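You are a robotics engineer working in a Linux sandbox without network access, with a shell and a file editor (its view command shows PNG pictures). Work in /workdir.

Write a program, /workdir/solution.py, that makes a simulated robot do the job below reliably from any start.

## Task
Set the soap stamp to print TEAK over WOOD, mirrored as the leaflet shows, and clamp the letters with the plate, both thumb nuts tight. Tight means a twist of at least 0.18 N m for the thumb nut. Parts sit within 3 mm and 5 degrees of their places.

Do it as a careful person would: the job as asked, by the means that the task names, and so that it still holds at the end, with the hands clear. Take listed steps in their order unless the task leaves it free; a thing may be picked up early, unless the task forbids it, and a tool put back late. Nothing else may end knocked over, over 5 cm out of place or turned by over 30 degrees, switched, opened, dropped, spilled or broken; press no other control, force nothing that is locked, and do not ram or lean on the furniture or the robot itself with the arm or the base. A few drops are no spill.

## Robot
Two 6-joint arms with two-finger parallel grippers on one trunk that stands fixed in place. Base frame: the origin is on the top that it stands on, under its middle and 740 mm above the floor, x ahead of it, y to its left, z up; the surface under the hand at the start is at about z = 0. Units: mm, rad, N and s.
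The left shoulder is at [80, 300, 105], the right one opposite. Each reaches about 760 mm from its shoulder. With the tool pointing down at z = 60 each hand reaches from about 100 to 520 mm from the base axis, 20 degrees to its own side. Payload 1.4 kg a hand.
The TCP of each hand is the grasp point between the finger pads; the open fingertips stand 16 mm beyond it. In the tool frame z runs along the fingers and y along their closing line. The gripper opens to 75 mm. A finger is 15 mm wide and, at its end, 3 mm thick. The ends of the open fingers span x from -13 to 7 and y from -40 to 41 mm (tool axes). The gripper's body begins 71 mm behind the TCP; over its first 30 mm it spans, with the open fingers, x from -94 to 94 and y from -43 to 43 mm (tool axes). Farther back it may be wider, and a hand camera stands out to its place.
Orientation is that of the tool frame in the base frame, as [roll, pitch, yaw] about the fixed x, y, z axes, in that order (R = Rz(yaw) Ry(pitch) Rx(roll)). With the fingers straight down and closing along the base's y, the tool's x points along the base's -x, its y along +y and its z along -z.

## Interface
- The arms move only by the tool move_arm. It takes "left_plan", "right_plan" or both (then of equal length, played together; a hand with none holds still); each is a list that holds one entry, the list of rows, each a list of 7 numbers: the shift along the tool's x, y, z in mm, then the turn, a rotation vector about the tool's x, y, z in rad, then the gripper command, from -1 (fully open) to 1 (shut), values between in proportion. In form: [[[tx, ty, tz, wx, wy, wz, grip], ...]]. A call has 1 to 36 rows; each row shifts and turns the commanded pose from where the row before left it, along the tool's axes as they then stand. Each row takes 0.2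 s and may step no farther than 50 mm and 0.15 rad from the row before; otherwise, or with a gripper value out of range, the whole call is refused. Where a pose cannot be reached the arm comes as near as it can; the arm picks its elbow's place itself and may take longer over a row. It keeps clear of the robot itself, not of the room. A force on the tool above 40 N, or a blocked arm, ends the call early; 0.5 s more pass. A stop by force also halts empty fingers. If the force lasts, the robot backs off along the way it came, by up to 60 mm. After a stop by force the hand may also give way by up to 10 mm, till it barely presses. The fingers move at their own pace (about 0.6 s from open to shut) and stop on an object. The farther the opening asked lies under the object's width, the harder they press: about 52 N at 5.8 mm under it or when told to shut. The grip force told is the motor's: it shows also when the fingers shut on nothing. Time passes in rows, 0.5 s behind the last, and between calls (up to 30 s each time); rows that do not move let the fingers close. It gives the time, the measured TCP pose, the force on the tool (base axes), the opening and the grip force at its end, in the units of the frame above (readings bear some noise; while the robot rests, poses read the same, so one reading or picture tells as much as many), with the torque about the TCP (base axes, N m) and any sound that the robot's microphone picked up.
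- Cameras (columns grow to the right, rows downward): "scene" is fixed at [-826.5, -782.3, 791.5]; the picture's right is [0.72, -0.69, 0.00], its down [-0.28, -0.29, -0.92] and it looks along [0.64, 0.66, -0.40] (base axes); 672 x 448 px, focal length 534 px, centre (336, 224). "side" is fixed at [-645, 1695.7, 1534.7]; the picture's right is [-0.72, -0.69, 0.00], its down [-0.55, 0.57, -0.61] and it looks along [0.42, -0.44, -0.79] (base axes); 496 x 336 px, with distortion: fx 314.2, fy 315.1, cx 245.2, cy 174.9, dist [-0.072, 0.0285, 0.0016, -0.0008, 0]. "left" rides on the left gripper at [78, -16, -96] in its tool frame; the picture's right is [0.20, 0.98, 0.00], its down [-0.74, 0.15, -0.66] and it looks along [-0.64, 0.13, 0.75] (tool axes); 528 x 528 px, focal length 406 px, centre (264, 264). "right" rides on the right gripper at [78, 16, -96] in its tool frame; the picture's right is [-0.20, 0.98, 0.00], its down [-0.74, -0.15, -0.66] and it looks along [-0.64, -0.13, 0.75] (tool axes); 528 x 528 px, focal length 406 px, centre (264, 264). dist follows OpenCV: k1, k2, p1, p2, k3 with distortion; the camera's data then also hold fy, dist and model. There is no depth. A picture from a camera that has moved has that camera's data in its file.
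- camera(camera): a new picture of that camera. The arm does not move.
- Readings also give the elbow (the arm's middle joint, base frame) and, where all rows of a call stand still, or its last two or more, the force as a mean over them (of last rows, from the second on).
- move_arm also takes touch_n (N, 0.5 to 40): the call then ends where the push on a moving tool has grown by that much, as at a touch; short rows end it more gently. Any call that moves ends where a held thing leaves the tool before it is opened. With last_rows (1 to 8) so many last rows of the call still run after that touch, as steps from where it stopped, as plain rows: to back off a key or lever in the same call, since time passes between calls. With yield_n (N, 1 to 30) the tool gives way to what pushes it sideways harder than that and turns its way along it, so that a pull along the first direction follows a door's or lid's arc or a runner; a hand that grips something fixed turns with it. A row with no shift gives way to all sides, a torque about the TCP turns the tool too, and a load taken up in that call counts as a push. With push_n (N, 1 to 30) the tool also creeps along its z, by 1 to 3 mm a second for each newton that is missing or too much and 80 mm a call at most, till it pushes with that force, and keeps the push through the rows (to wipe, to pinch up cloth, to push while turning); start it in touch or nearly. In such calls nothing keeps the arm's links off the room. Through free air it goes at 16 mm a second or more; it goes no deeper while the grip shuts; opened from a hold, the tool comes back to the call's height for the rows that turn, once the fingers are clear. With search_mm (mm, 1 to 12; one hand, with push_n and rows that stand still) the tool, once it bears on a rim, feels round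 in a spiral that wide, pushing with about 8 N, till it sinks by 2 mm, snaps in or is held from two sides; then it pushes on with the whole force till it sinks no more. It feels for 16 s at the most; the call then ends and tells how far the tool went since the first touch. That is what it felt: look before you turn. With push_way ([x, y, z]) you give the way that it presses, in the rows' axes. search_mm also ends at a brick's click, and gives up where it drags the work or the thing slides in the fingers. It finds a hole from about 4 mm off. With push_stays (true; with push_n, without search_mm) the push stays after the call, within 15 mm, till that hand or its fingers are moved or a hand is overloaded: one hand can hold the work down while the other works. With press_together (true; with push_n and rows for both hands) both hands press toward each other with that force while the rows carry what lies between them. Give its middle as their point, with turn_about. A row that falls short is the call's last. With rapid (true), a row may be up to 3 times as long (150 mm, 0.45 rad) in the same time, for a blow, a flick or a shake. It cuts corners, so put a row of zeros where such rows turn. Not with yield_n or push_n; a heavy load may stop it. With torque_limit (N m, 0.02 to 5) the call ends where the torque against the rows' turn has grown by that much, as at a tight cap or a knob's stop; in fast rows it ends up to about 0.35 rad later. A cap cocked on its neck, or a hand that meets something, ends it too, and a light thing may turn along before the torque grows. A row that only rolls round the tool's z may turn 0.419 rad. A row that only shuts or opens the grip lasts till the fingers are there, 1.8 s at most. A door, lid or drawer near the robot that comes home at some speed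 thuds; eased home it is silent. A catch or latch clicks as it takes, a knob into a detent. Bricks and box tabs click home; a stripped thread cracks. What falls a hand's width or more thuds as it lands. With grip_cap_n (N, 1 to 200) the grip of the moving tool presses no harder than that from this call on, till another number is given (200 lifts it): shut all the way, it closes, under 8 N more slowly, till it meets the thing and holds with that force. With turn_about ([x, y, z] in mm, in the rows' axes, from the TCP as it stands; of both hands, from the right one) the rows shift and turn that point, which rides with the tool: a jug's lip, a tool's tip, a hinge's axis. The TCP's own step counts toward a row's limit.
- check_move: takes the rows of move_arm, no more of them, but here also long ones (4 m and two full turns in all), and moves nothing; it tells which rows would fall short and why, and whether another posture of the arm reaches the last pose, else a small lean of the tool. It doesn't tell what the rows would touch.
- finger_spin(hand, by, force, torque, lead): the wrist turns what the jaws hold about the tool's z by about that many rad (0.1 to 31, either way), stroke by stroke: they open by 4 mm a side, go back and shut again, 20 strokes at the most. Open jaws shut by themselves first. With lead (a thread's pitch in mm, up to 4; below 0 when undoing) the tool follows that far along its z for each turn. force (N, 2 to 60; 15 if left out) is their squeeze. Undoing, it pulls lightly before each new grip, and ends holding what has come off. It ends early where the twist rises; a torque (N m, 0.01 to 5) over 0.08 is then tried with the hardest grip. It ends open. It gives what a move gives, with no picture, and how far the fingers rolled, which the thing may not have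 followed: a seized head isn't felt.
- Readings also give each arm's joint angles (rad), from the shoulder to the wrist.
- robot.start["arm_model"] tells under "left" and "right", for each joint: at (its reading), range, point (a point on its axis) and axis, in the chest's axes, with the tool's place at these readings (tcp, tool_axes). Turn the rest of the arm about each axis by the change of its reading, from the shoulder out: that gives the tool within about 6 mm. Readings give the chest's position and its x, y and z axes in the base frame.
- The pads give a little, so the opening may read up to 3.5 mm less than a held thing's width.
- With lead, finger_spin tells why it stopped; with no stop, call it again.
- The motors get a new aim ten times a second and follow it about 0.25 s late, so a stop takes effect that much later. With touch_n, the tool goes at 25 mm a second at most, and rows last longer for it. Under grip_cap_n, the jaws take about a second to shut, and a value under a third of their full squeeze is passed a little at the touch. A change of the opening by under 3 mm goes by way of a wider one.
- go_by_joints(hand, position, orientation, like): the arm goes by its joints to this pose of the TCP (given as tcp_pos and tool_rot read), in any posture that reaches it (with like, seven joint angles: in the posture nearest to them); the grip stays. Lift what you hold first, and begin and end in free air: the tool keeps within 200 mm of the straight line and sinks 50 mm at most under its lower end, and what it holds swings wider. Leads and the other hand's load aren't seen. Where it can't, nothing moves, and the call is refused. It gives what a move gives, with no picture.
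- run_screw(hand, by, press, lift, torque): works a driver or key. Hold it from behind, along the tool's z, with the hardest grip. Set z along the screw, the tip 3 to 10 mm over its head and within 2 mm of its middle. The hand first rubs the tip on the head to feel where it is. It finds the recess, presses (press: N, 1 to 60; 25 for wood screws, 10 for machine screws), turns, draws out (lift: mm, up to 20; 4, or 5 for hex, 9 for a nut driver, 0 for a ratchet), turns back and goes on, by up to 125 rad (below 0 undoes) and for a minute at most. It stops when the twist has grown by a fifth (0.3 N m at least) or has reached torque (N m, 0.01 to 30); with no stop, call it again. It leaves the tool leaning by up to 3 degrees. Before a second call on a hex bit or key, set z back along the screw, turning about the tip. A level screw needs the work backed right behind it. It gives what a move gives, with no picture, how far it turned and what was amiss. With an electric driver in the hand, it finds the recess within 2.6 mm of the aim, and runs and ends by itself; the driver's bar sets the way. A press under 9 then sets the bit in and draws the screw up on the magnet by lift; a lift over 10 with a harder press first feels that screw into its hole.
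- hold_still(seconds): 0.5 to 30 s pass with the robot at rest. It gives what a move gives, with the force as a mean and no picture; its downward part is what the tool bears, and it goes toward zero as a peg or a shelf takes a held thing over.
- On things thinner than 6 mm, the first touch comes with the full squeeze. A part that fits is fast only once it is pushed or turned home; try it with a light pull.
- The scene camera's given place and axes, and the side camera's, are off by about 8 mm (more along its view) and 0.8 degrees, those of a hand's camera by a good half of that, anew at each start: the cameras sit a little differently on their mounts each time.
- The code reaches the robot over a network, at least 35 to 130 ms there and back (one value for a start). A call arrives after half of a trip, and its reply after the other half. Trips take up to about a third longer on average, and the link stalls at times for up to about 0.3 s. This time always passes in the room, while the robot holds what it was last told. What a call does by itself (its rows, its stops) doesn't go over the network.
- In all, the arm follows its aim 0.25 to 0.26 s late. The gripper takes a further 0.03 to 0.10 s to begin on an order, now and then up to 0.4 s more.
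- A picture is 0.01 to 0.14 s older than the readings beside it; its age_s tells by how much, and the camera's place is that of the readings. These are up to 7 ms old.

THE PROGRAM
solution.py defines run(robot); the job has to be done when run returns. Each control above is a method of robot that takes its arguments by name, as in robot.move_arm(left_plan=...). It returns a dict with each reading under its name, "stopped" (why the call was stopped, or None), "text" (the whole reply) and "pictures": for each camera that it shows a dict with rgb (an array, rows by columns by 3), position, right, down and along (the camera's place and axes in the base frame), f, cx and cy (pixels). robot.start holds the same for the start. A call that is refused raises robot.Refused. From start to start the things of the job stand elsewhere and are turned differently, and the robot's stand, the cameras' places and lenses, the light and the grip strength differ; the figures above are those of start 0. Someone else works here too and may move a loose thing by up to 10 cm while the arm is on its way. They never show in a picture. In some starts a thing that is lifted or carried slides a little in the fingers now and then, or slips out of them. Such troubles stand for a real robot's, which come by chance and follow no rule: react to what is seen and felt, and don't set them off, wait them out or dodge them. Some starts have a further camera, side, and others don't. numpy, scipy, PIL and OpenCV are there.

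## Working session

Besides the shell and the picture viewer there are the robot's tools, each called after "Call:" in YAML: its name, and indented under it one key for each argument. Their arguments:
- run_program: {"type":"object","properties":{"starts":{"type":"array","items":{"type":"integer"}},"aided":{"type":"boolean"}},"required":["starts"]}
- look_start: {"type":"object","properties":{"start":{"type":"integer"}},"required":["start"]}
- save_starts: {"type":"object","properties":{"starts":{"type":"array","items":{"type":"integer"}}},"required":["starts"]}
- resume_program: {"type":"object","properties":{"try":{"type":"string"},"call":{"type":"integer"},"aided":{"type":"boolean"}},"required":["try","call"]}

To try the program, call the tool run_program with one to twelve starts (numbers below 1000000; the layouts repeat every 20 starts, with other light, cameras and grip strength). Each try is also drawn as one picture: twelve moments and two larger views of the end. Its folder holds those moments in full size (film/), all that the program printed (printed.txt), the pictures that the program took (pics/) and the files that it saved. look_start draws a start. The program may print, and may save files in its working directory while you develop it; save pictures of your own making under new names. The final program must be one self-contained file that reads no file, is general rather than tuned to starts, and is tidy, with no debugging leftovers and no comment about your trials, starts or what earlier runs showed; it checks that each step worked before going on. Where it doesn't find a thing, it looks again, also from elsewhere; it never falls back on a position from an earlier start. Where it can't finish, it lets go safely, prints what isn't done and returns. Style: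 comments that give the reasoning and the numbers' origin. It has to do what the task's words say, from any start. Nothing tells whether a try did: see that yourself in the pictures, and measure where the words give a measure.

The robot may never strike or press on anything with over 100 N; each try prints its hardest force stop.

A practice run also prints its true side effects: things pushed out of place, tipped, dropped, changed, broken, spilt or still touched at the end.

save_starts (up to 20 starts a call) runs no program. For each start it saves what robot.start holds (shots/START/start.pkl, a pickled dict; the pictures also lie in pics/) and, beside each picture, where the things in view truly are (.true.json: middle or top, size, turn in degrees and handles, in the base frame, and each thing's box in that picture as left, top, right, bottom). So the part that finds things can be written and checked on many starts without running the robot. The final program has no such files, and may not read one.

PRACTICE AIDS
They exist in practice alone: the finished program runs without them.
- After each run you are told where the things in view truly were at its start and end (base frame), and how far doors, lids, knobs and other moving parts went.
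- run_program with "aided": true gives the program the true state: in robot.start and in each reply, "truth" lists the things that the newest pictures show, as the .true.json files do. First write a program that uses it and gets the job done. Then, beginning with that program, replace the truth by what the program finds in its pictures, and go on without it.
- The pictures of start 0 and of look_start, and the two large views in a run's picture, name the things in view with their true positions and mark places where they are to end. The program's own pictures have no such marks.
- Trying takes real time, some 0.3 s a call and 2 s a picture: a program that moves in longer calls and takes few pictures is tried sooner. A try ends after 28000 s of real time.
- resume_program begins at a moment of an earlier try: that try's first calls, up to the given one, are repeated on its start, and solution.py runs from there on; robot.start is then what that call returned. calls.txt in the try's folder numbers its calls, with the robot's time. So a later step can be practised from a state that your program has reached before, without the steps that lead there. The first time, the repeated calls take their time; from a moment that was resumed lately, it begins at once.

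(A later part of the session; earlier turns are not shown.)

Call:
run_program:
  starts: [212,213,214,215,216,217,218,219,220,221,222,223]
  aided: false

```text
start 212: the program ran to its end; ended at 989 s after 445 calls; force stops 0; side effects: none; picture: runs/028_start212/film.png
truly, at the start (base frame, mm): letter t block middle [434.0, -159.0, 26.0], turned -168.0 degrees; letter e block middle [150.0, 152.0, 17.0], turned 122.0 degrees; letter a block middle [298.0, -141.0, 26.0], turned 121.0 degrees; letter k block middle [235.0, 360.0, 26.0], turned 27.0 degrees; letter w block middle [427.0, 125.0, 26.0], turned -71.0 degrees; letter o block middle [260.0, -74.0, 26.0], turned 103.0 degrees; letter o block middle [457.0, 34.0, 26.0], turned 150.0 degrees; letter d block middle [447.0, 164.0, 26.0], turned 9.0 degrees; keeper plate middle [232.0, 120.0, 22.0], turned -90.0 degrees; thumb nut middle [280.0, 353.0, 17.0], turned 33.0 degrees; thumb nut middle [208.0, -85.0, 17.0], turned 81.0 degrees; letter l block middle [402.0, 340.0, 26.0], turned -90.0 degrees; letter i block middle [337.0, 395.0, 26.0], turned 90.0 degrees; letter n block middle [402.0, -155.0, 26.0], turned -90.0 degrees; type holder middle [347.0, 120.0, 24.0], turned -90.0 degrees; stamp board middle [317.0, 120.0, 10.0], turned -90.0 degrees
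truly, at the end (base frame, mm): letter t block middle [365.0, 92.0, 34.0], turned -90.0 degrees; letter e block middle [365.0, 110.0, 34.0], turned -90.0 degrees; letter a block middle [365.0, 128.0, 34.0], turned -90.0 degrees; letter k block middle [365.0, 146.0, 34.0], turned -90.0 degrees; letter w block middle [331.0, 92.0, 34.0], turned -90.0 degrees; letter o block middle [331.0, 110.0, 34.0], turned 89.0 degrees; letter o block middle [331.0, 128.0, 34.0], turned 90.0 degrees; letter d block middle [331.0, 146.0, 34.0], turned -90.0 degrees; keeper plate middle [347.0, 118.0, 27.0], turned -90.0 degrees; thumb nut middle [347.0, 45.0, 38.0], turned -1.0 degrees; thumb nut middle [348.0, 193.0, 38.0], turned 149.0 degrees; letter i block middle [337.0, 395.0, 26.0], turned 90.0 degrees; letter l block middle [402.0, 340.0, 26.0], turned -90.0 degrees; slat middle [97.0, -665.0, 9.0], turned -92.0 degrees; stamp board middle [317.0, 120.0, 10.0], turned -90.0 degrees; letter n block middle [402.0, -155.0, 26.0], turned -90.0 degrees

start 213: the program ran to its end; ended at 1030 s after 477 calls; force stops 0; side effects: none; picture: runs/028_start213/film.png
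truly, at the start (base frame, mm): letter t block middle [204.0, -167.0, 17.0], turned -160.0 degrees; letter e block middle [408.0, 123.0, 26.0], turned -174.0 degrees; letter a block middle [336.0, -291.0, 26.0], turned -141.0 degrees; letter k block middle [465.0, 311.0, 26.0], turned 9.0 degrees; letter w block middle [391.0, 289.0, 26.0], turned 38.0 degrees; letter o block middle [383.0, -269.0, 26.0], turned -105.0 degrees; letter o block middle [220.0, 9.0, 26.0], turned 168.0 degrees; letter d block middle [422.0, -177.0, 26.0], turned 103.0 degrees; keeper plate middle [282.0, -30.0, 22.0], turned -90.0 degrees; thumb nut middle [374.0, 186.0, 17.0], turned 140.0 degrees; thumb nut middle [289.0, -274.0, 17.0], turned 140.0 degrees; letter n block middle [452.0, -305.0, 26.0], turned -90.0 degrees; letter i block middle [387.0, 245.0, 26.0], turned 90.0 degrees; letter l block middle [452.0, 190.0, 26.0], turned -90.0 degrees; type holder middle [397.0, -30.0, 24.0], turned -90.0 degrees; stamp board middle [367.0, -30.0, 10.0], turned -90.0 degrees
truly, at the end (base frame, mm): letter t block middle [414.0, -58.0, 34.0], turned -91.0 degrees; letter e block middle [414.0, -40.0, 34.0], turned -91.0 degrees; letter a block middle [414.0, -22.0, 34.0], turned -91.0 degrees; letter k block middle [415.0, -4.0, 34.0], turned -91.0 degrees; letter w block middle [380.0, -57.0, 34.0], turned -91.0 degrees; letter o block middle [380.0, -40.0, 34.0], turned -91.0 degrees; letter o block middle [380.0, -22.0, 34.0], turned 89.0 degrees; letter d block middle [381.0, -3.0, 34.0], turned -91.0 degrees; keeper plate middle [398.0, -30.0, 27.0], turned -91.0 degrees; thumb nut middle [398.0, 43.0, 38.0], turned 86.0 degrees; thumb nut middle [396.0, -105.0, 38.0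], turned 27.0 degrees; letter i block middle [387.0, 245.0, 26.0], turned 90.0 degrees; letter n block middle [452.0, -305.0, 26.0], turned -90.0 degrees; letter l block middle [452.0, 190.0, 26.0], turned -90.0 degrees; stamp board middle [367.0, -30.0, 10.0], turned -90.0 degrees; slat middle [147.0, -815.0, 9.0], turned -92.0 degrees

start 214: the program ran to its end; ended at 1209 s after 537 calls; force stops 0; side effects: none; picture: runs/028_start214/film.png
truly, at the start (base frame, mm): letter t block middle [139.0, -132.0, 17.0], turned 24.0 degrees; letter e block middle [442.0, -218.0, 26.0], turned 33.0 degrees; letter a block middle [482.0, -238.0, 26.0], turned -142.0 degrees; letter k block middle [471.0, 197.0, 26.0], turned -155.0 degrees; letter w block middle [362.0, 228.0, 26.0], turned 101.0 degrees; letter o block middle [180.0, -161.0, 9.0], turned 63.0 degrees; letter o block middle [516.0, 175.0, 26.0], turned 12.0 degrees; letter d block middle [319.0, -211.0, 26.0], turned 54.0 degrees; keeper plate middle [282.0, -80.0, 22.0], turned -90.0 degrees; thumb nut middle [335.0, 137.0, 17.0], turned 171.0 degrees; thumb nut middle [480.0, -397.0, 17.0], turned -26.0 degrees; letter n block middle [452.0, -355.0, 26.0], turned -90.0 degrees; letter i block middle [387.0, 195.0, 26.0], turned 90.0 degrees; letter l block middle [452.0, 140.0, 26.0], turned -90.0 degrees; type holder middle [397.0, -80.0, 24.0], turned -90.0 degrees; stamp board middle [367.0, -80.0, 10.0], turned -90.0 degrees
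truly, at the end (base frame, mm): letter e block middle [414.0, -89.0, 34.0], turned -91.0 degrees; letter a block middle [414.0, -71.0, 34.0], turned -90.0 degrees; letter w block middle [379.0, -107.0, 34.0], turned -90.0 degrees; letter d block middle [380.0, -53.0, 34.0], turned -90.0 degrees; keeper plate middle [397.0, -79.0, 27.0], turned -90.0 degrees; thumb nut middle [396.0, -154.0, 38.0], turned 147.0 degrees; thumb nut middle [397.0, -6.0, 38.0], turned -63.0 degrees; letter n block middle [452.0, -355.0, 26.0], turned -90.0 degrees; letter i block middle [387.0, 195.0, 26.0], turned 90.0 degrees; letter l block middle [452.0, 140.0, 26.0], turned -90.0 degrees; stamp board middle [367.0, -80.0, 10.0], turned -90.0 degrees; type holder middle [397.0, -80.0, 24.0], turned -90.0 degrees

start 215: the program ran to its end; ended at 1048 s after 458 calls; force stops 0; side effects: none; picture: runs/028_start215/film.png
truly, at the start (base frame, mm): letter t block middle [491.0, -86.0, 26.0], turned -127.0 degrees; letter e block middle [359.0, 282.0, 26.0], turned -137.0 degrees; letter a block middle [289.0, -221.0, 26.0], turned 119.0 degrees; letter k block middle [529.0, 307.0, 17.0], turned -24.0 degrees; letter w block middle [459.0, 65.0, 26.0], turned 103.0 degrees; letter o block middle [502.0, -325.0, 26.0], turned -110.0 degrees; letter o block middle [274.0, 171.0, 26.0], turned -118.0 degrees; letter d block middle [378.0, -350.0, 26.0], turned 62.0 degrees; keeper plate middle [282.0, -30.0, 22.0], turned -90.0 degrees; thumb nut middle [491.0, 218.0, 17.0], turned 6.0 degrees; thumb nut middle [209.0, -18.0, 12.0], turned 24.0 degrees; letter i block middle [387.0, 245.0, 26.0], turned 90.0 degrees; letter n block middle [452.0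, -305.0, 26.0], turned -90.0 degrees; letter l block middle [452.0, 190.0, 26.0], turned -90.0 degrees; type holder middle [397.0, -30.0, 24.0], turned -90.0 degrees; stamp board middle [367.0, -30.0, 10.0], turned -90.0 degrees
truly, at the end (base frame, mm): letter t block middle [414.0, -58.0, 34.0], turned -90.0 degrees; letter e block middle [414.0, -40.0, 34.0], turned -91.0 degrees; letter a block middle [414.0, -22.0, 34.0], turned -91.0 degrees; letter k block middle [415.0, -4.0, 34.0], turned -90.0 degrees; letter w block middle [380.0, -57.0, 34.0], turned -91.0 degrees; letter o block middle [381.0, -21.0, 34.0], turned -91.0 degrees; letter o block middle [380.0, -39.0, 34.0], turned 89.0 degrees; letter d block middle [381.0, -3.0, 34.0], turned -91.0 degrees; keeper plate middle [397.0, -31.0, 27.0], turned -91.0 degrees; thumb nut middle [398.0, 44.0, 38.0], turned -140.0 degrees; thumb nut middle [396.0, -104.0, 38.0], turned -94.0 degrees; letter i block middle [387.0, 245.0, 26.0], turned 90.0 degrees; letter n block middle [452.0, -305.0, 26.0], turned -90.0 degrees; letter l block middle [452.0, 190.0, 26.0], turned -90.0 degrees; short divider middle [212.0, -330.0, -270.0], turned -90.0 degrees; stamp board middle [367.0, -30.0, 10.0], turned -90.0 degrees

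start 216: the program ran to its end; ended at 1116 s after 504 calls; force stops 0; side effects: none; picture: runs/028_start216/film.png
truly, at the start (base frame, mm): letter t block middle [373.0, -291.0, 26.0], turned 61.0 degrees; letter e block middle [386.0, 150.0, 26.0], turned -131.0 degrees; letter a block middle [493.0, -167.0, 26.0], turned 92.0 degrees; letter w block middle [192.0, 62.0, 8.0], turned -24.0 degrees; letter o block middle [314.0, -217.0, 26.0], turned -112.0 degrees; letter o block middle [382.0, 237.0, 26.0], turned -128.0 degrees; letter d block middle [492.0, -380.0, 26.0], turned 158.0 degrees; keeper plate middle [282.0, -80.0, 22.0], turned -90.0 degrees; thumb nut middle [333.0, 178.0, 17.0], turned 177.0 degrees; thumb nut middle [239.0, -266.0, 17.0], turned 46.0 degrees; letter n block middle [452.0, -355.0, 26.0], turned -90.0 degrees; letter i block middle [387.0, 195.0, 26.0], turned 90.0 degrees; type holder middle [397.0, -80.0, 24.0], turned -90.0 degrees; stamp board middle [367.0, -80.0, 10.0], turned -90.0 degrees; leaflet middle [632.0, -80.0, 133.0], turned -90.0 degrees
truly, at the end (base frame, mm): letter t block middle [414.0, -107.0, 34.0], turned -90.0 degrees; letter e block middle [413.0, -89.0, 34.0], turned -91.0 degrees; letter a block middle [414.0, -71.0, 34.0], turned -91.0 degrees; letter k block middle [413.0, -53.0, 34.0], turned -90.0 degrees; letter w block middle [379.0, -107.0, 34.0], turned -90.0 degrees; letter o block middle [380.0, -71.0, 34.0], turned -91.0 degrees; letter d block middle [380.0, -53.0, 34.0], turned -91.0 degrees; keeper plate middle [397.0, -79.0, 27.0], turned -90.0 degrees; thumb nut middle [397.0, -6.0, 38.0], turned 117.0 degrees; thumb nut middle [396.0, -154.0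, 38.0], turned 146.0 degrees; letter n block middle [452.0, -355.0, 26.0], turned -90.0 degrees; letter i block middle [387.0, 195.0, 26.0], turned 90.0 degrees; stamp board middle [367.0, -80.0, 10.0], turned -90.0 degrees; letter l block middle [452.0, 140.0, 26.0], turned -90.0 degrees; type holder middle [397.0, -80.0, 24.0], turned -90.0 degrees

start 217: the program ran to its end; ended at 1365 s after 707 calls; force stops 0; side effects: none; picture: runs/028_start217/film.png
truly, at the start (base frame, mm): letter t block middle [421.0, -96.0, 26.0], turned 150.0 degrees; letter e block middle [307.0, 315.0, 26.0], turned -156.0 degrees; letter a block middle [224.0, -23.0, 26.0], turned -172.0 degrees; letter k block middle [236.0, 202.0, 26.0], turned -48.0 degrees; letter w block middle [376.0, 289.0, 26.0], turned 57.0 degrees; letter o block middle [342.0, -191.0, 26.0], turned 177.0 degrees; letter o block middle [470.0, 367.0, 26.0], turned 68.0 degrees; letter d block middle [429.0, -253.0, 26.0], turned 1.0 degrees; keeper plate middle [282.0, 70.0, 22.0], turned -90.0 degrees; thumb nut middle [359.0, 245.0, 17.0], turned -139.0 degrees; thumb nut middle [291.0, -201.0, 17.0], turned -115.0 degrees; letter i block middle [387.0, 345.0, 26.0], turned 90.0 degrees; letter l block middle [452.0, 290.0, 26.0], turned -90.0 degrees; letter n block middle [452.0, -205.0, 26.0], turned -90.0 degrees; type holder middle [397.0, 70.0, 24.0], turned -90.0 degrees; stamp board middle [367.0, 70.0, 10.0], turned -90.0 degrees
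truly, at the end (base frame, mm): letter t block middle [414.0, 42.0, 34.0], turned -91.0 degrees; letter e block middle [414.0, 60.0, 34.0], turned -91.0 degrees; letter a block middle [414.0, 78.0, 34.0], turned -91.0 degrees; letter k block middle [414.0, 96.0, 34.0], turned -91.0 degrees; letter w block middle [380.0, 43.0, 34.0], turned -91.0 degrees; letter o block middle [380.0, 61.0, 34.0], turned -91.0 degrees; letter o block middle [381.0, 79.0, 34.0], turned -91.0 degrees; keeper plate middle [396.0, 70.0, 27.0], turned -91.0 degrees; thumb nut middle [398.0, 144.0, 38.0], turned 27.0 degrees; thumb nut middle [396.0, -4.0, 38.0], turned -97.0 degrees; letter i block middle [387.0, 345.0, 26.0], turned 90.0 degrees; letter l block middle [452.0, 290.0, 26.0], turned -90.0 degrees; slat middle [147.0, -715.0, 9.0], turned -92.0 degrees; letter n block middle [452.0, -205.0, 26.0], turned -90.0 degrees; stamp board middle [367.0, 70.0, 10.0], turned -90.0 degrees; type holder middle [397.0, 70.0, 24.0], turned -91.0 degrees

start 218: the program ran to its end; ended at 1270 s after 621 calls; force stops 0; side effects: none; picture: runs/028_start218/film.png
truly, at the start (base frame, mm): letter t block middle [195.0, -145.0, 8.0], turned 162.0 degrees; letter e block middle [510.0, 340.0, 26.0], turned -101.0 degrees; letter a block middle [461.0, -96.0, 26.0], turned -65.0 degrees; letter k block middle [242.0, 257.0, 26.0], turned 84.0 degrees; letter w block middle [490.0, 247.0, 26.0], turned -60.0 degrees; letter o block middle [322.0, -192.0, 26.0], turned -101.0 degrees; letter o block middle [186.0, 27.0, 17.0], turned 43.0 degrees; letter d block middle [531.0, -183.0, 17.0], turned 163.0 degrees; keeper plate middle [282.0, 70.0, 22.0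], turned -90.0 degrees; thumb nut middle [221.0, -72.0, 17.0], turned 52.0 degrees; thumb nut middle [357.0, -248.0, 17.0], turned -175.0 degrees; letter i block middle [387.0, 345.0, 26.0], turned 90.0 degrees; letter l block middle [452.0, 290.0, 26.0], turned -90.0 degrees; letter n block middle [452.0, -205.0, 26.0], turned -90.0 degrees; type holder middle [397.0, 70.0, 24.0], turned -90.0 degrees; stamp board middle [367.0, 70.0, 10.0], turned -90.0 degrees
truly, at the end (base frame, mm): letter t block middle [414.0, 43.0, 34.0], turned -91.0 degrees; letter e block middle [414.0, 62.0, 34.0], turned -91.0 degrees; letter a block middle [414.0, 80.0, 34.0], turned -90.0 degrees; letter k block middle [414.0, 97.0, 34.0], turned -91.0 degrees; letter w block middle [380.0, 44.0, 34.0], turned -91.0 degrees; letter o block middle [380.0, 62.0, 34.0], turned -91.0 degrees; letter o block middle [381.0, 80.0, 34.0], turned 89.0 degrees; letter d block middle [381.0, 98.0, 34.0], turned -91.0 degrees; keeper plate middle [397.0, 70.0, 27.0], turned -91.0 degrees; thumb nut middle [398.0, 145.0, 38.0], turned 117.0 degrees; thumb nut middle [396.0, -3.0, 38.0], turned -151.0 degrees; letter i block middle [387.0, 345.0, 26.0], turned 90.0 degrees; letter l block middle [452.0, 290.0, 26.0], turned -90.0 degrees; slat middle [147.0, -715.0, 9.0], turned -92.0 degrees; letter n block middle [452.0, -205.0, 26.0], turned -90.0 degrees; stamp board middle [367.0, 70.0, 10.0], turned -90.0 degrees

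start 219: the program ran to its end; ended at 1101 s after 484 calls; force stops 0; side effects: none; picture: runs/028_start219/film.png
truly, at the start (base frame, mm): letter t block middle [285.0, -196.0, 26.0], turned 153.0 degrees; letter e block middle [410.0, 382.0, 26.0], turned 151.0 degrees; letter a block middle [171.0, 36.0, 17.0], turned -26.0 degrees; letter k block middle [382.0, 171.0, 26.0], turned -168.0 degrees; letter w block middle [549.0, 269.0, 9.0], turned 58.0 degrees; letter o block middle [408.0, -106.0, 26.0], turned 59.0 degrees; letter o block middle [422.0, 180.0, 26.0], turned 75.0 degrees; letter d block middle [232.0, -156.0, 26.0], turned -87.0 degrees; keeper plate middle [282.0, 20.0, 22.0], turned -90.0 degrees; thumb nut middle [493.0, 208.0, 17.0], turned -67.0 degrees; thumb nut middle [452.0, -147.0, 17.0], turned -34.0 degrees; letter i block middle [387.0, 295.0, 26.0], turned 90.0 degrees; letter n block middle [452.0, -255.0, 26.0], turned -90.0 degrees; letter l block middle [452.0, 240.0, 26.0], turned -90.0 degrees; type holder middle [397.0, 20.0, 24.0], turned -90.0 degrees; stamp board middle [367.0, 20.0, 10.0], turned -90.0 degrees
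truly, at the end (base frame, mm): letter t block middle [414.0, -6.0, 34.0], turned -90.0 degrees; letter e block middle [414.0, 11.0, 34.0], turned -91.0 degrees; letter a block middle [415.0, 30.0, 34.0], turned -91.0 degrees; letter k block middle [415.0, 47.0, 34.0], turned -91.0 degrees; letter w block middle [380.0, -6.0, 34.0], turned -91.0 degrees; letter o block middle [380.0, 12.0, 34.0], turned 88.0 degrees; letter o block middle [381.0, 30.0, 34.0], turned -90.0 degrees; letter d block middle [381.0, 48.0, 34.0], turned -91.0 degrees; keeper plate middle [397.0, 20.0, 27.0], turned -91.0 degrees; thumb nut middle [398.0, 95.0, 38.0], turned 89.0 degrees; thumb nut middle [397.0, -53.0, 38.0], turned -150.0 degrees; letter i block middle [387.0, 295.0, 26.0], turned 90.0 degrees; letter n block middle [452.0, -255.0, 26.0], turned -90.0 degrees; letter l block middle [452.0, 240.0, 26.0], turned -90.0 degrees; slat middle [147.0, -765.0, 9.0], turned -92.0 degrees; stamp board middle [367.0, 20.0, 10.0], turned -90.0 degrees

start 220: the program ran to its end; ended at 1166 s after 524 calls; force stops 0; side effects: none; picture: runs/028_start220/film.png
truly, at the start (base frame, mm): letter t block middle [346.0, -278.0, 26.0], turned 33.0 degrees; letter e block middle [165.0, 0.0, 9.0], turned -94.0 degrees; letter a block middle [421.0, -383.0, 26.0], turned -78.0 degrees; letter k block middle [336.0, -57.0, 26.0], turned -48.0 degrees; letter w block middle [264.0, 120.0, 26.0], turned 81.0 degrees; letter o block middle [235.0, -161.0, 26.0], turned 84.0 degrees; letter o block middle [452.0, 311.0, 26.0], turned 144.0 degrees; letter d block middle [307.0, -222.0, 26.0], turned 122.0 degrees; keeper plate middle [282.0, -30.0, 22.0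], turned -90.0 degrees; thumb nut middle [345.0, 149.0, 17.0], turned -12.0 degrees; thumb nut middle [291.0, -264.0, 17.0], turned -5.0 degrees; letter n block middle [452.0, -305.0, 26.0], turned -90.0 degrees; letter i block middle [387.0, 245.0, 26.0], turned 90.0 degrees; letter l block middle [452.0, 190.0, 26.0], turned -90.0 degrees; type holder middle [397.0, -30.0, 24.0], turned -90.0 degrees; stamp board middle [367.0, -30.0, 10.0], turned -90.0 degrees
truly, at the end (base frame, mm): letter t block middle [413.0, -57.0, 34.0], turned -91.0 degrees; letter e block middle [413.0, -40.0, 34.0], turned -91.0 degrees; letter a block middle [414.0, -21.0, 34.0], turned -91.0 degrees; letter k block middle [414.0, -4.0, 34.0], turned -91.0 degrees; letter w block middle [379.0, -57.0, 34.0], turned -91.0 degrees; letter o block middle [380.0, -39.0, 34.0], turned 90.0 degrees; letter o block middle [380.0, -22.0, 34.0], turned 89.0 degrees; letter d block middle [380.0, -3.0, 34.0], turned -91.0 degrees; keeper plate middle [396.0, -29.0, 27.0], turned -90.0 degrees; thumb nut middle [397.0, 44.0, 38.0], turned -62.0 degrees; thumb nut middle [396.0, -104.0, 38.0], turned 119.0 degrees; letter i block middle [387.0, 245.0, 26.0], turned 90.0 degrees; letter n block middle [452.0, -305.0, 26.0], turned -90.0 degrees; letter l block middle [452.0, 190.0, 26.0], turned -90.0 degrees; slat middle [147.0, -815.0, 9.0], turned -92.0 degrees; short divider middle [212.0, -330.0, -270.0], turned -90.0 degrees

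start 221: the program ran to its end; ended at 1295 s after 620 calls; force stops 0; side effects: none; picture: runs/028_start221/film.png
truly, at the start (base frame, mm): letter t block middle [356.0, -193.0, 26.0], turned 103.0 degrees; letter e block middle [295.0, 322.0, 26.0], turned -4.0 degrees; letter a block middle [263.0, -164.0, 26.0], turned -3.0 degrees; letter k block middle [465.0, 237.0, 26.0], turned 164.0 degrees; letter w block middle [258.0, 265.0, 26.0], turned -19.0 degrees; letter o block middle [611.0, -193.0, 17.0], turned 101.0 degrees; letter o block middle [247.0, 190.0, 26.0], turned -82.0 degrees; letter d block middle [511.0, -143.0, 26.0], turned 102.0 degrees; keeper plate middle [282.0, 70.0, 22.0], turned -90.0 degrees; thumb nut middle [344.0, 302.0, 17.0], turned -29.0 degrees; thumb nut middle [426.0, -294.0, 17.0], turned 138.0 degrees; letter i block middle [387.0, 345.0, 26.0], turned 90.0 degrees; letter l block middle [452.0, 290.0, 26.0], turned -90.0 degrees; letter n block middle [452.0, -205.0, 26.0], turned -90.0 degrees; type holder middle [397.0, 70.0, 24.0], turned -90.0 degrees; stamp board middle [367.0, 70.0, 10.0], turned -90.0 degrees
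truly, at the end (base frame, mm): letter t block middle [414.0, 44.0, 34.0], turned -91.0 degrees; letter e block middle [414.0, 62.0, 34.0], turned -91.0 degrees; letter a block middle [414.0, 80.0, 34.0], turned -91.0 degrees; letter k block middle [414.0, 98.0, 34.0], turned -91.0 degrees; letter w block middle [380.0, 44.0, 34.0], turned -91.0 degrees; letter o block middle [380.0, 80.0, 34.0], turned 89.0 degrees; letter o block middle [380.0, 62.0, 34.0], turned -91.0 degrees; letter d block middle [381.0, 98.0, 34.0], turned -91.0 degrees; keeper plate middle [396.0, 70.0, 27.0], turned -91.0 degrees; thumb nut middle [398.0, 145.0, 38.0], turned -63.0 degrees; thumb nut middle [396.0, -3.0, 38.0], turned -151.0 degrees; letter i block middle [387.0, 345.0, 26.0], turned 90.0 degrees; letter l block middle [452.0, 290.0, 26.0], turned -90.0 degrees; slat middle [147.0, -715.0, 9.0], turned -92.0 degrees; letter n block middle [452.0, -205.0, 26.0], turned -90.0 degrees; stamp board middle [367.0, 70.0, 10.0], turned -90.0 degrees

start 222: the program ran to its end; ended at 1301 s after 605 calls; force stops 0; side effects: none; picture: runs/028_start222/film.png
truly, at the start (base frame, mm): letter t block middle [461.0, -146.0, 26.0], turned 44.0 degrees; letter e block middle [558.0, 252.0, 8.0], turned -179.0 degrees; letter a block middle [410.0, -375.0, 26.0], turned -125.0 degrees; letter k block middle [498.0, 174.0, 26.0], turned 134.0 degrees; letter w block middle [494.0, 114.0, 26.0], turned 174.0 degrees; letter o block middle [280.0, -339.0, 26.0], turned 86.0 degrees; letter o block middle [202.0, -52.0, 17.0], turned -130.0 degrees; letter d block middle [185.0, -133.0, 17.0], turned 130.0 degrees; keeper plate middle [282.0, -80.0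, 22.0], turned -90.0 degrees; thumb nut middle [457.0, 292.0, 17.0], turned 3.0 degrees; thumb nut middle [322.0, -388.0, 17.0], turned 45.0 degrees; letter n block middle [452.0, -355.0, 26.0], turned -90.0 degrees; letter i block middle [387.0, 195.0, 26.0], turned 90.0 degrees; letter l block middle [452.0, 140.0, 26.0], turned -90.0 degrees; type holder middle [397.0, -80.0, 24.0], turned -90.0 degrees; stamp board middle [367.0, -80.0, 10.0], turned -90.0 degrees
truly, at the end (base frame, mm): letter t block middle [415.0, -106.0, 34.0], turned -90.0 degrees; letter a block middle [415.0, -70.0, 34.0], turned -90.0 degrees; letter w block middle [381.0, -106.0, 34.0], turned -90.0 degrees; letter o block middle [381.0, -70.0, 34.0], turned 89.0 degrees; letter o block middle [381.0, -89.0, 34.0], turned -90.0 degrees; letter d block middle [381.0, -52.0, 34.0], turned -90.0 degrees; keeper plate middle [398.0, -79.0, 27.0], turned -90.0 degrees; thumb nut middle [397.0, -154.0, 38.0], turned 177.0 degrees; thumb nut middle [398.0, -6.0, 38.0], turned -90.0 degrees; letter n block middle [452.0, -355.0, 26.0], turned -90.0 degrees; letter i block middle [387.0, 195.0, 26.0], turned 90.0 degrees; letter l block middle [452.0, 140.0, 26.0], turned -90.0 degrees; stamp board middle [367.0, -80.0, 10.0], turned -90.0 degrees; type holder middle [398.0, -80.0, 24.0], turned -90.0 degrees; short divider middle [212.0, -380.0, -270.0], turned -90.0 degrees; short divider middle [257.0, -380.0, -270.0], turned -90.0 degrees

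start 223: the program ran to its end; ended at 1685 s after 1000 calls; force stops 0; side effects: none; picture: runs/028_start223/film.png
truly, at the start (base frame, mm): letter t block middle [347.0, -255.0, 26.0], turned 160.0 degrees; letter e block middle [205.0, 91.0, 17.0], turned -33.0 degrees; letter a block middle [502.0, 5.0, 26.0], turned -171.0 degrees; letter k block middle [343.0, 227.0, 26.0], turned -103.0 degrees; letter w block middle [462.0, 327.0, 26.0], turned -147.0 degrees; letter o block middle [230.0, -214.0, 26.0], turned -59.0 degrees; letter o block middle [181.0, 47.0, 9.0], turned -100.0 degrees; letter d block middle [291.0, -313.0, 26.0], turned -126.0 degrees; keeper plate middle [282.0, -30.0, 22.0], turned -90.0 degrees; thumb nut middle [205.0, -155.0, 10.0], turned 39.0 degrees; thumb nut middle [149.0, -99.0, 8.0], turned -89.0 degrees; letter n block middle [452.0, -305.0, 26.0], turned -90.0 degrees; letter i block middle [387.0, 245.0, 26.0], turned 90.0 degrees; letter l block middle [452.0, 190.0, 26.0], turned -90.0 degrees; type holder middle [397.0, -30.0, 24.0], turned -90.0 degrees; stamp board middle [367.0, -30.0, 10.0], turned -90.0 degrees
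truly, at the end (base frame, mm): letter e block middle [414.0, -39.0, 34.0], turned -90.0 degrees; letter a block middle [415.0, -21.0, 34.0], turned -90.0 degrees; letter k block middle [414.0, -3.0, 34.0], turned -89.0 degrees; letter w block middle [381.0, -57.0, 34.0], turned -90.0 degrees; letter o block middle [382.0, -18.0, 33.0], turned 89.0 degrees; letter o block middle [469.0, -104.0, 26.0], turned -74.0 degrees; letter d block middle [291.0, -313.0, 26.0], turned -126.0 degrees; keeper plate middle [282.0, -30.0, 22.0], turned -90.0 degrees; thumb nut middle [205.0, -154.0, 9.0], turned 39.0 degrees; thumb nut middle [149.0, -99.0, 8.0], turned -89.0 degrees; letter i block middle [387.0, 245.0, 26.0], turned 90.0 degrees; letter n block middle [452.0, -305.0, 26.0], turned -90.0 degrees; letter l block middle [452.0, 190.0, 26.0], turned -90.0 degrees; stamp board middle [367.0, -30.0, 10.0], turned -90.0 degrees
Not done: letter O, letter O, letter D, plate, thumb nut, thumb nut. The first of these failed, as it does not come to lie well in the hand.
```

```bash
cd /workdir; cat > dev/sheet.py <<'EOF'
import cv2,numpy as np,glob,sys
run,a,b=sys.argv[1],int(sys.argv[2]),int(sys.argv[3]);w=int(sys.argv[4]) if len(sys.argv)>4 else 200;cols=int(sys.argv[5]) if len(sys.argv)>5 else 8
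fs=sorted(glob.glob(f'runs/{run}/pics/*.png'),key=lambda f:int(f.split('/')[-1].split('_')[0]))
print(len(fs));sel=list(enumerate(fs))[a:b] if b else list(enumerate(fs))[a:]
ims=[cv2.putText(cv2.resize(cv2.imread(f)[::-1,::-1],(w,w),interpolation=cv2.INTER_AREA),'%d:%s'%(i,f.split('/')[-1][:5]),(3,16),0,.5,(0,255,255),2) for i,f in sel]
ims+=[ims[0]*0]*(-len(ims)%cols)
cv2.imwrite('pics/m.png',np.vstack([np.hstack(ims[i:i+cols]) for i in range(0,len(ims),cols)]))
EOF
python3 dev/sheet.py 028_start223 60 108
```

```text
281
```

View /workdir/pics/m.png

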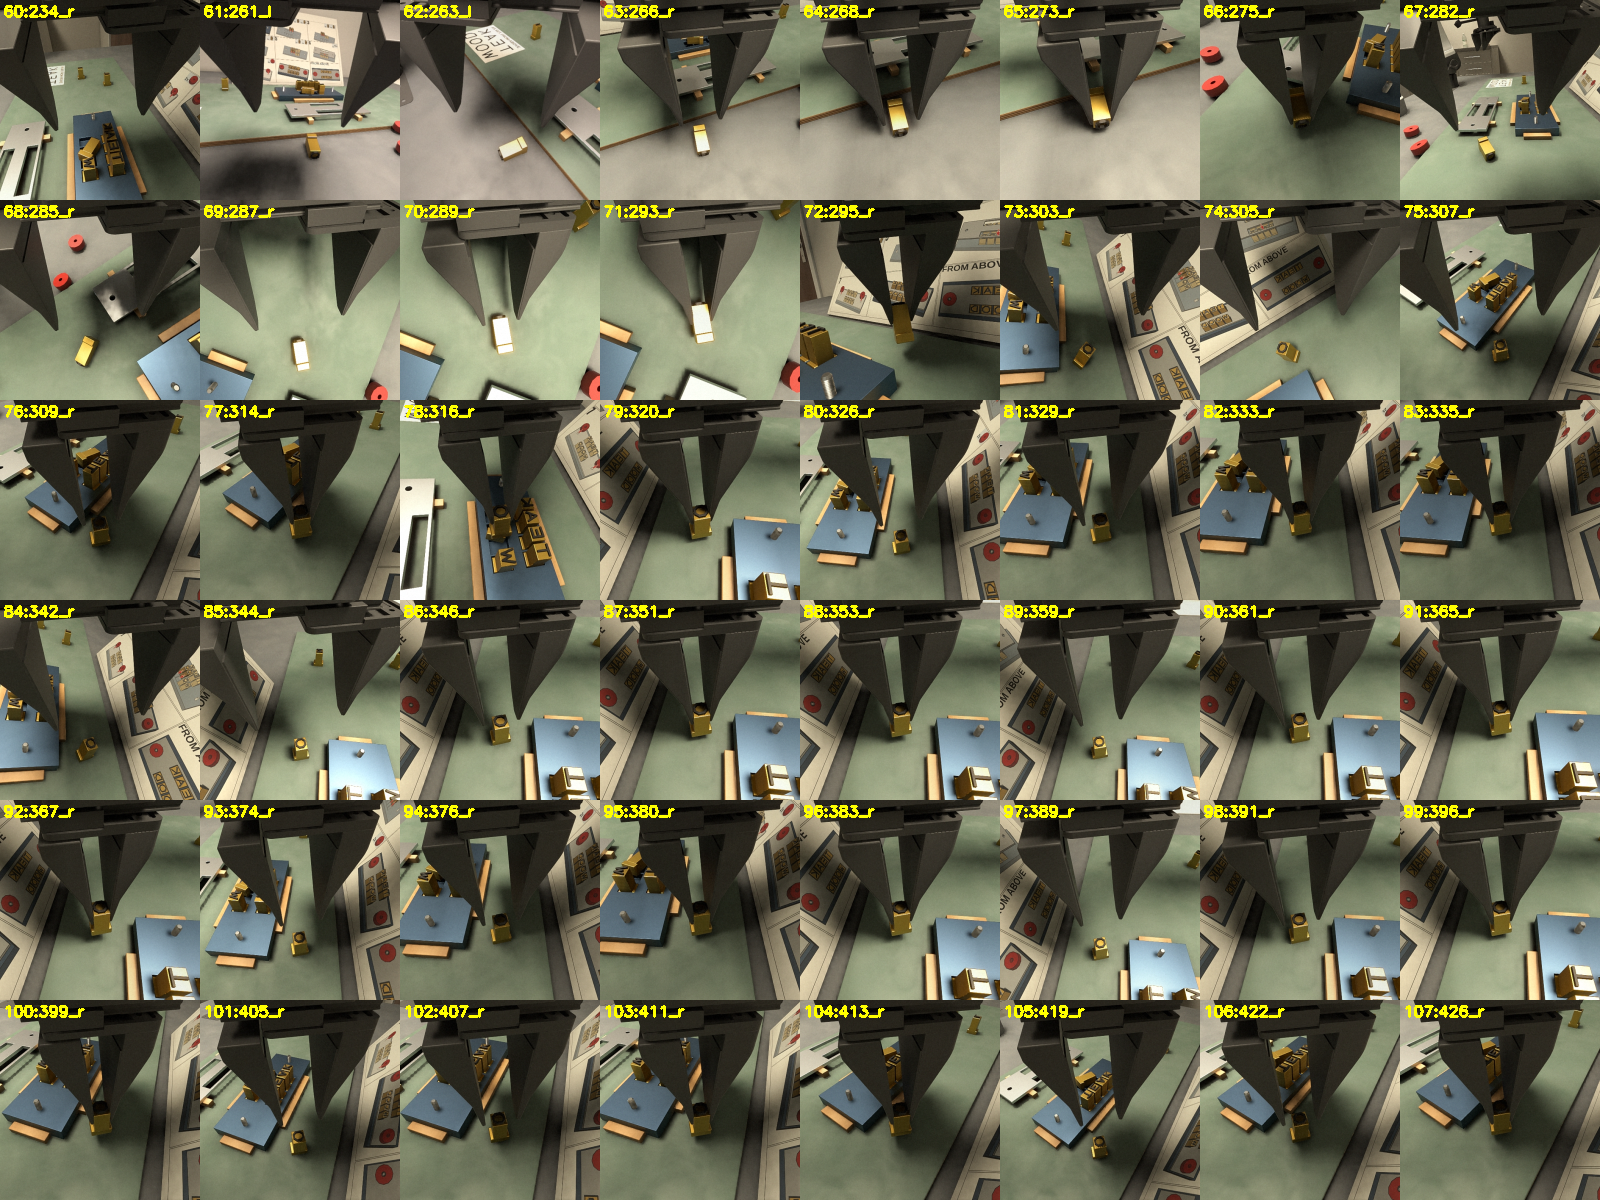

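```bash
cd /workdir; python3 dev/sheet.py 028_start223 52 61 400 3; awk 'NR>=165 && NR<=250{printf "%s:%.1f%s ", $1,$2-p,($4=="camera"?"C":"")} {p=$2} END{print ""}' runs/028_start223/calls.txt
```

```text
281
165:2.4 166:6.2 167:3.4 168:1.0 169:0.9 170:1.5 171:1.6 172:0.1C 173:4.9 174:2.8 175:1.2 176:0.1C 177:7.4 178:0.1C 179:2.4 180:0.0C 181:2.8 182:1.0 183:1.2 184:0.1C 185:4.1 186:0.0C 187:1.4 188:1.2 189:1.8 190:1.6 191:2.2 192:6.2 193:3.3 194:1.0 195:1.2 196:1.4 197:1.6 198:0.1C 199:2.4 200:1.4 201:0.0C 202:1.4 203:2.2 204:1.5 205:1.0 206:1.0 207:1.4 208:1.3 209:5.2 210:5.2 211:1.6 212:1.3 213:1.0 214:1.4 215:1.3 216:5.2 217:5.2 218:1.6 219:1.0 220:1.1 221:1.4 222:5.3 223:3.8 224:1.5 225:0.0C 226:4.8 227:0.0C 228:6.4 229:4.6 230:0.1C 231:2.1 232:0.1C 233:1.6 234:1.0 235:1.2 236:0.1C 237:8.4 238:0.1C 239:2.7 240:1.0 241:1.0 242:1.4 243:3.0 244:1.2 245:0.0C 246:4.2 247:0.0C 248:8.7 249:0.1C 250:2.5 
```

View /workdir/pics/m.png

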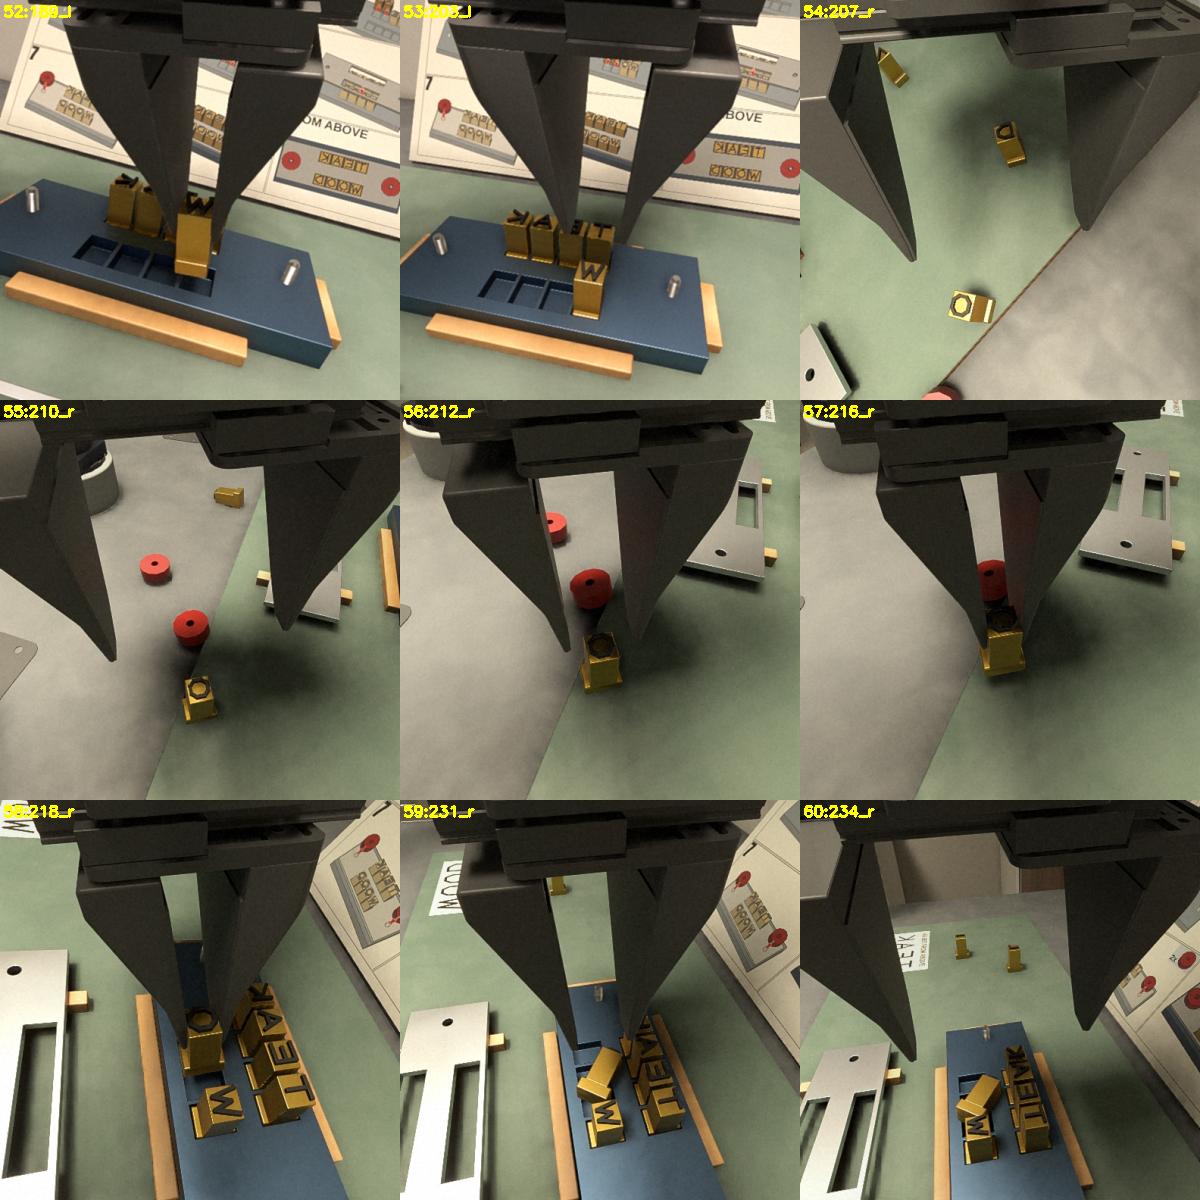

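```bash
cd /workdir; awk 'NR>=60 && NR<=172{printf "%s:%.1f%s ", $1,$2-p,($4=="camera"?"C":"")} {p=$2} END{print ""}' runs/028_start223/calls.txt; cat > solution.py <<'EOF'
import numpy as np
def show(tag,o):
    print(tag,'stop',o.get('stopped'),'p',o['right_tcp_pos'],o['right_tool_rot'],'f',o['right_ft_force'],'t',o['right_torque'],'w',o['right_width'])
    for t in o.get('truth') or []:
        if 'letter o' in t['name'] or 'letter w' in t['name'] or 'holder' in t['name']: print('   ',t['name'],t['centre'],t['yaw'],t.get('tilt'))
def run(robot):
    show('start',robot.start)
    show('cam',robot.camera(camera='right'))
    show('cam',robot.camera(camera='scene'))
EOF
```

```text
60:1.1 61:1.0 62:1.0 63:2.0 64:1.6 65:2.4 66:6.2 67:3.4 68:1.0 69:1.0 70:1.4 71:1.6 72:0.0C 73:5.3 74:4.0 75:0.1C 76:2.4 77:0.1C 78:2.5 79:1.0 80:1.2 81:0.0C 82:4.7 83:0.1C 84:1.2 85:1.2 86:1.2 87:1.2 88:1.8 89:1.6 90:2.2 91:6.4 92:3.4 93:1.0 94:1.0 95:1.4 96:1.5 97:0.1C 98:2.7 99:1.1 100:0.1C 101:5.6 102:4.8 103:0.3C 104:2.2 105:0.0C 106:1.8 107:1.0 108:1.2 109:0.1C 110:5.5 111:0.0C 112:1.3 113:1.2 114:1.0 115:1.8 116:1.6 117:2.4 118:6.2 119:3.4 120:1.0 121:1.3 122:1.4 123:1.6 124:0.1C 125:5.2 126:5.4 127:0.1C 128:2.8 129:0.1C 130:2.0 131:1.0 132:1.2 133:0.0C 134:4.1 135:0.1C 136:1.3 137:1.2 138:1.2 139:0.9 140:1.8 141:1.6 142:2.4 143:6.4 144:3.4 145:1.0 146:1.3 147:1.4 148:1.6 149:0.1C 150:3.9 151:0.0C 152:2.6 153:0.1C 154:1.8 155:1.0 156:1.2 157:0.1C 158:4.9 159:0.1C 160:1.2 161:1.2 162:1.0 163:1.8 164:1.6 165:2.4 166:6.2 167:3.4 168:1.0 169:0.9 170:1.5 171:1.6 172:0.1C 
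```

Call:
resume_program:
  try: "028_start223"
  call: 188
  aided: true

```text
start 223: the program crashed; ended at 372 s after 1 calls; force stops 0; side effects: st o5 is still touched; picture: runs/029_start223/film.png
truly, at the start (base frame, mm): letter t block middle [347.0, -255.0, 26.0], turned 160.0 degrees; letter e block middle [205.0, 91.0, 17.0], turned -33.0 degrees; letter a block middle [502.0, 5.0, 26.0], turned -171.0 degrees; letter k block middle [343.0, 227.0, 26.0], turned -103.0 degrees; letter w block middle [462.0, 327.0, 26.0], turned -147.0 degrees; letter o block middle [230.0, -214.0, 26.0], turned -59.0 degrees; letter o block middle [181.0, 47.0, 9.0], turned -100.0 degrees; letter d block middle [291.0, -313.0, 26.0], turned -126.0 degrees; keeper plate middle [282.0, -30.0, 22.0], turned -90.0 degrees; thumb nut middle [205.0, -155.0, 10.0], turned 39.0 degrees; thumb nut middle [149.0, -99.0, 8.0], turned -89.0 degrees; letter n block middle [452.0, -305.0, 26.0], turned -90.0 degrees; letter i block middle [387.0, 245.0, 26.0], turned 90.0 degrees; letter l block middle [452.0, 190.0, 26.0], turned -90.0 degrees; type holder middle [397.0, -30.0, 24.0], turned -90.0 degrees; stamp board middle [367.0, -30.0, 10.0], turned -90.0 degrees
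truly, at the end (base frame, mm): letter t block middle [414.0, -57.0, 34.0], turned -90.0 degrees; letter e block middle [414.0, -39.0, 34.0], turned -90.0 degrees; letter a block middle [415.0, -21.0, 34.0], turned -90.0 degrees; letter k block middle [414.0, -3.0, 34.0], turned -89.0 degrees; letter w block middle [381.0, -57.0, 34.0], turned -90.0 degrees; letter o block middle [372.0, -36.0, 50.0], turned -90.0 degrees; letter o block middle [181.0, 47.0, 9.0], turned -100.0 degrees; letter d block middle [291.0, -313.0, 26.0], turned -126.0 degrees; keeper plate middle [282.0, -30.0, 22.0], turned -90.0 degrees; thumb nut middle [205.0, -154.0, 9.0], turned 39.0 degrees; thumb nut middle [149.0, -99.0, 8.0], turned -89.0 degrees; type holder middle [397.0, -30.0, 24.0], turned -90.0 degrees; stamp board middle [367.0, -30.0, 10.0], turned -90.0 degrees; letter l block middle [452.0, 190.0, 26.0], turned -90.0 degrees; leaflet middle [632.0, -30.0, 133.0], turned -90.0 degrees; letter i block middle [387.0, 245.0, 26.0], turned 90.0 degrees
start stop None p [362.4, -30.9, 66.1] [-2.992, -0.066, -1.712] f [0.6, 0.4, 0.5] t [-0.02, 0.05, 0.01] w 13.0
    letter w block [381.0, -57.0, 34.0] -90.0 0
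    letter o block [372.0, -36.0, 50.0] -90.0 10
    letter o block [181.0, 47.0, 9.0] -100.0 97
    type holder [397.0, -30.0, 24.0] -90.0 0
Traceback (most recent call last):
  File "solution.py", line 8, in run
    show('cam',robot.camera(camera='right'))
    ~~~~^^^^^^^^^^^^^^^^^^^^^^^^^^^^^^^^^^^^
  File "solution.py", line 3, in show
    print(tag,'stop',o.get('stopped'),'p',o['right_tcp_pos'],o['right_tool_rot'],'f',o['right_ft_force'],'t',o['right_torque'],'w',o['right_width'])
                                          ~^^^^^^^^^^^^^^^^^
KeyError: 'right_tcp_pos'
```

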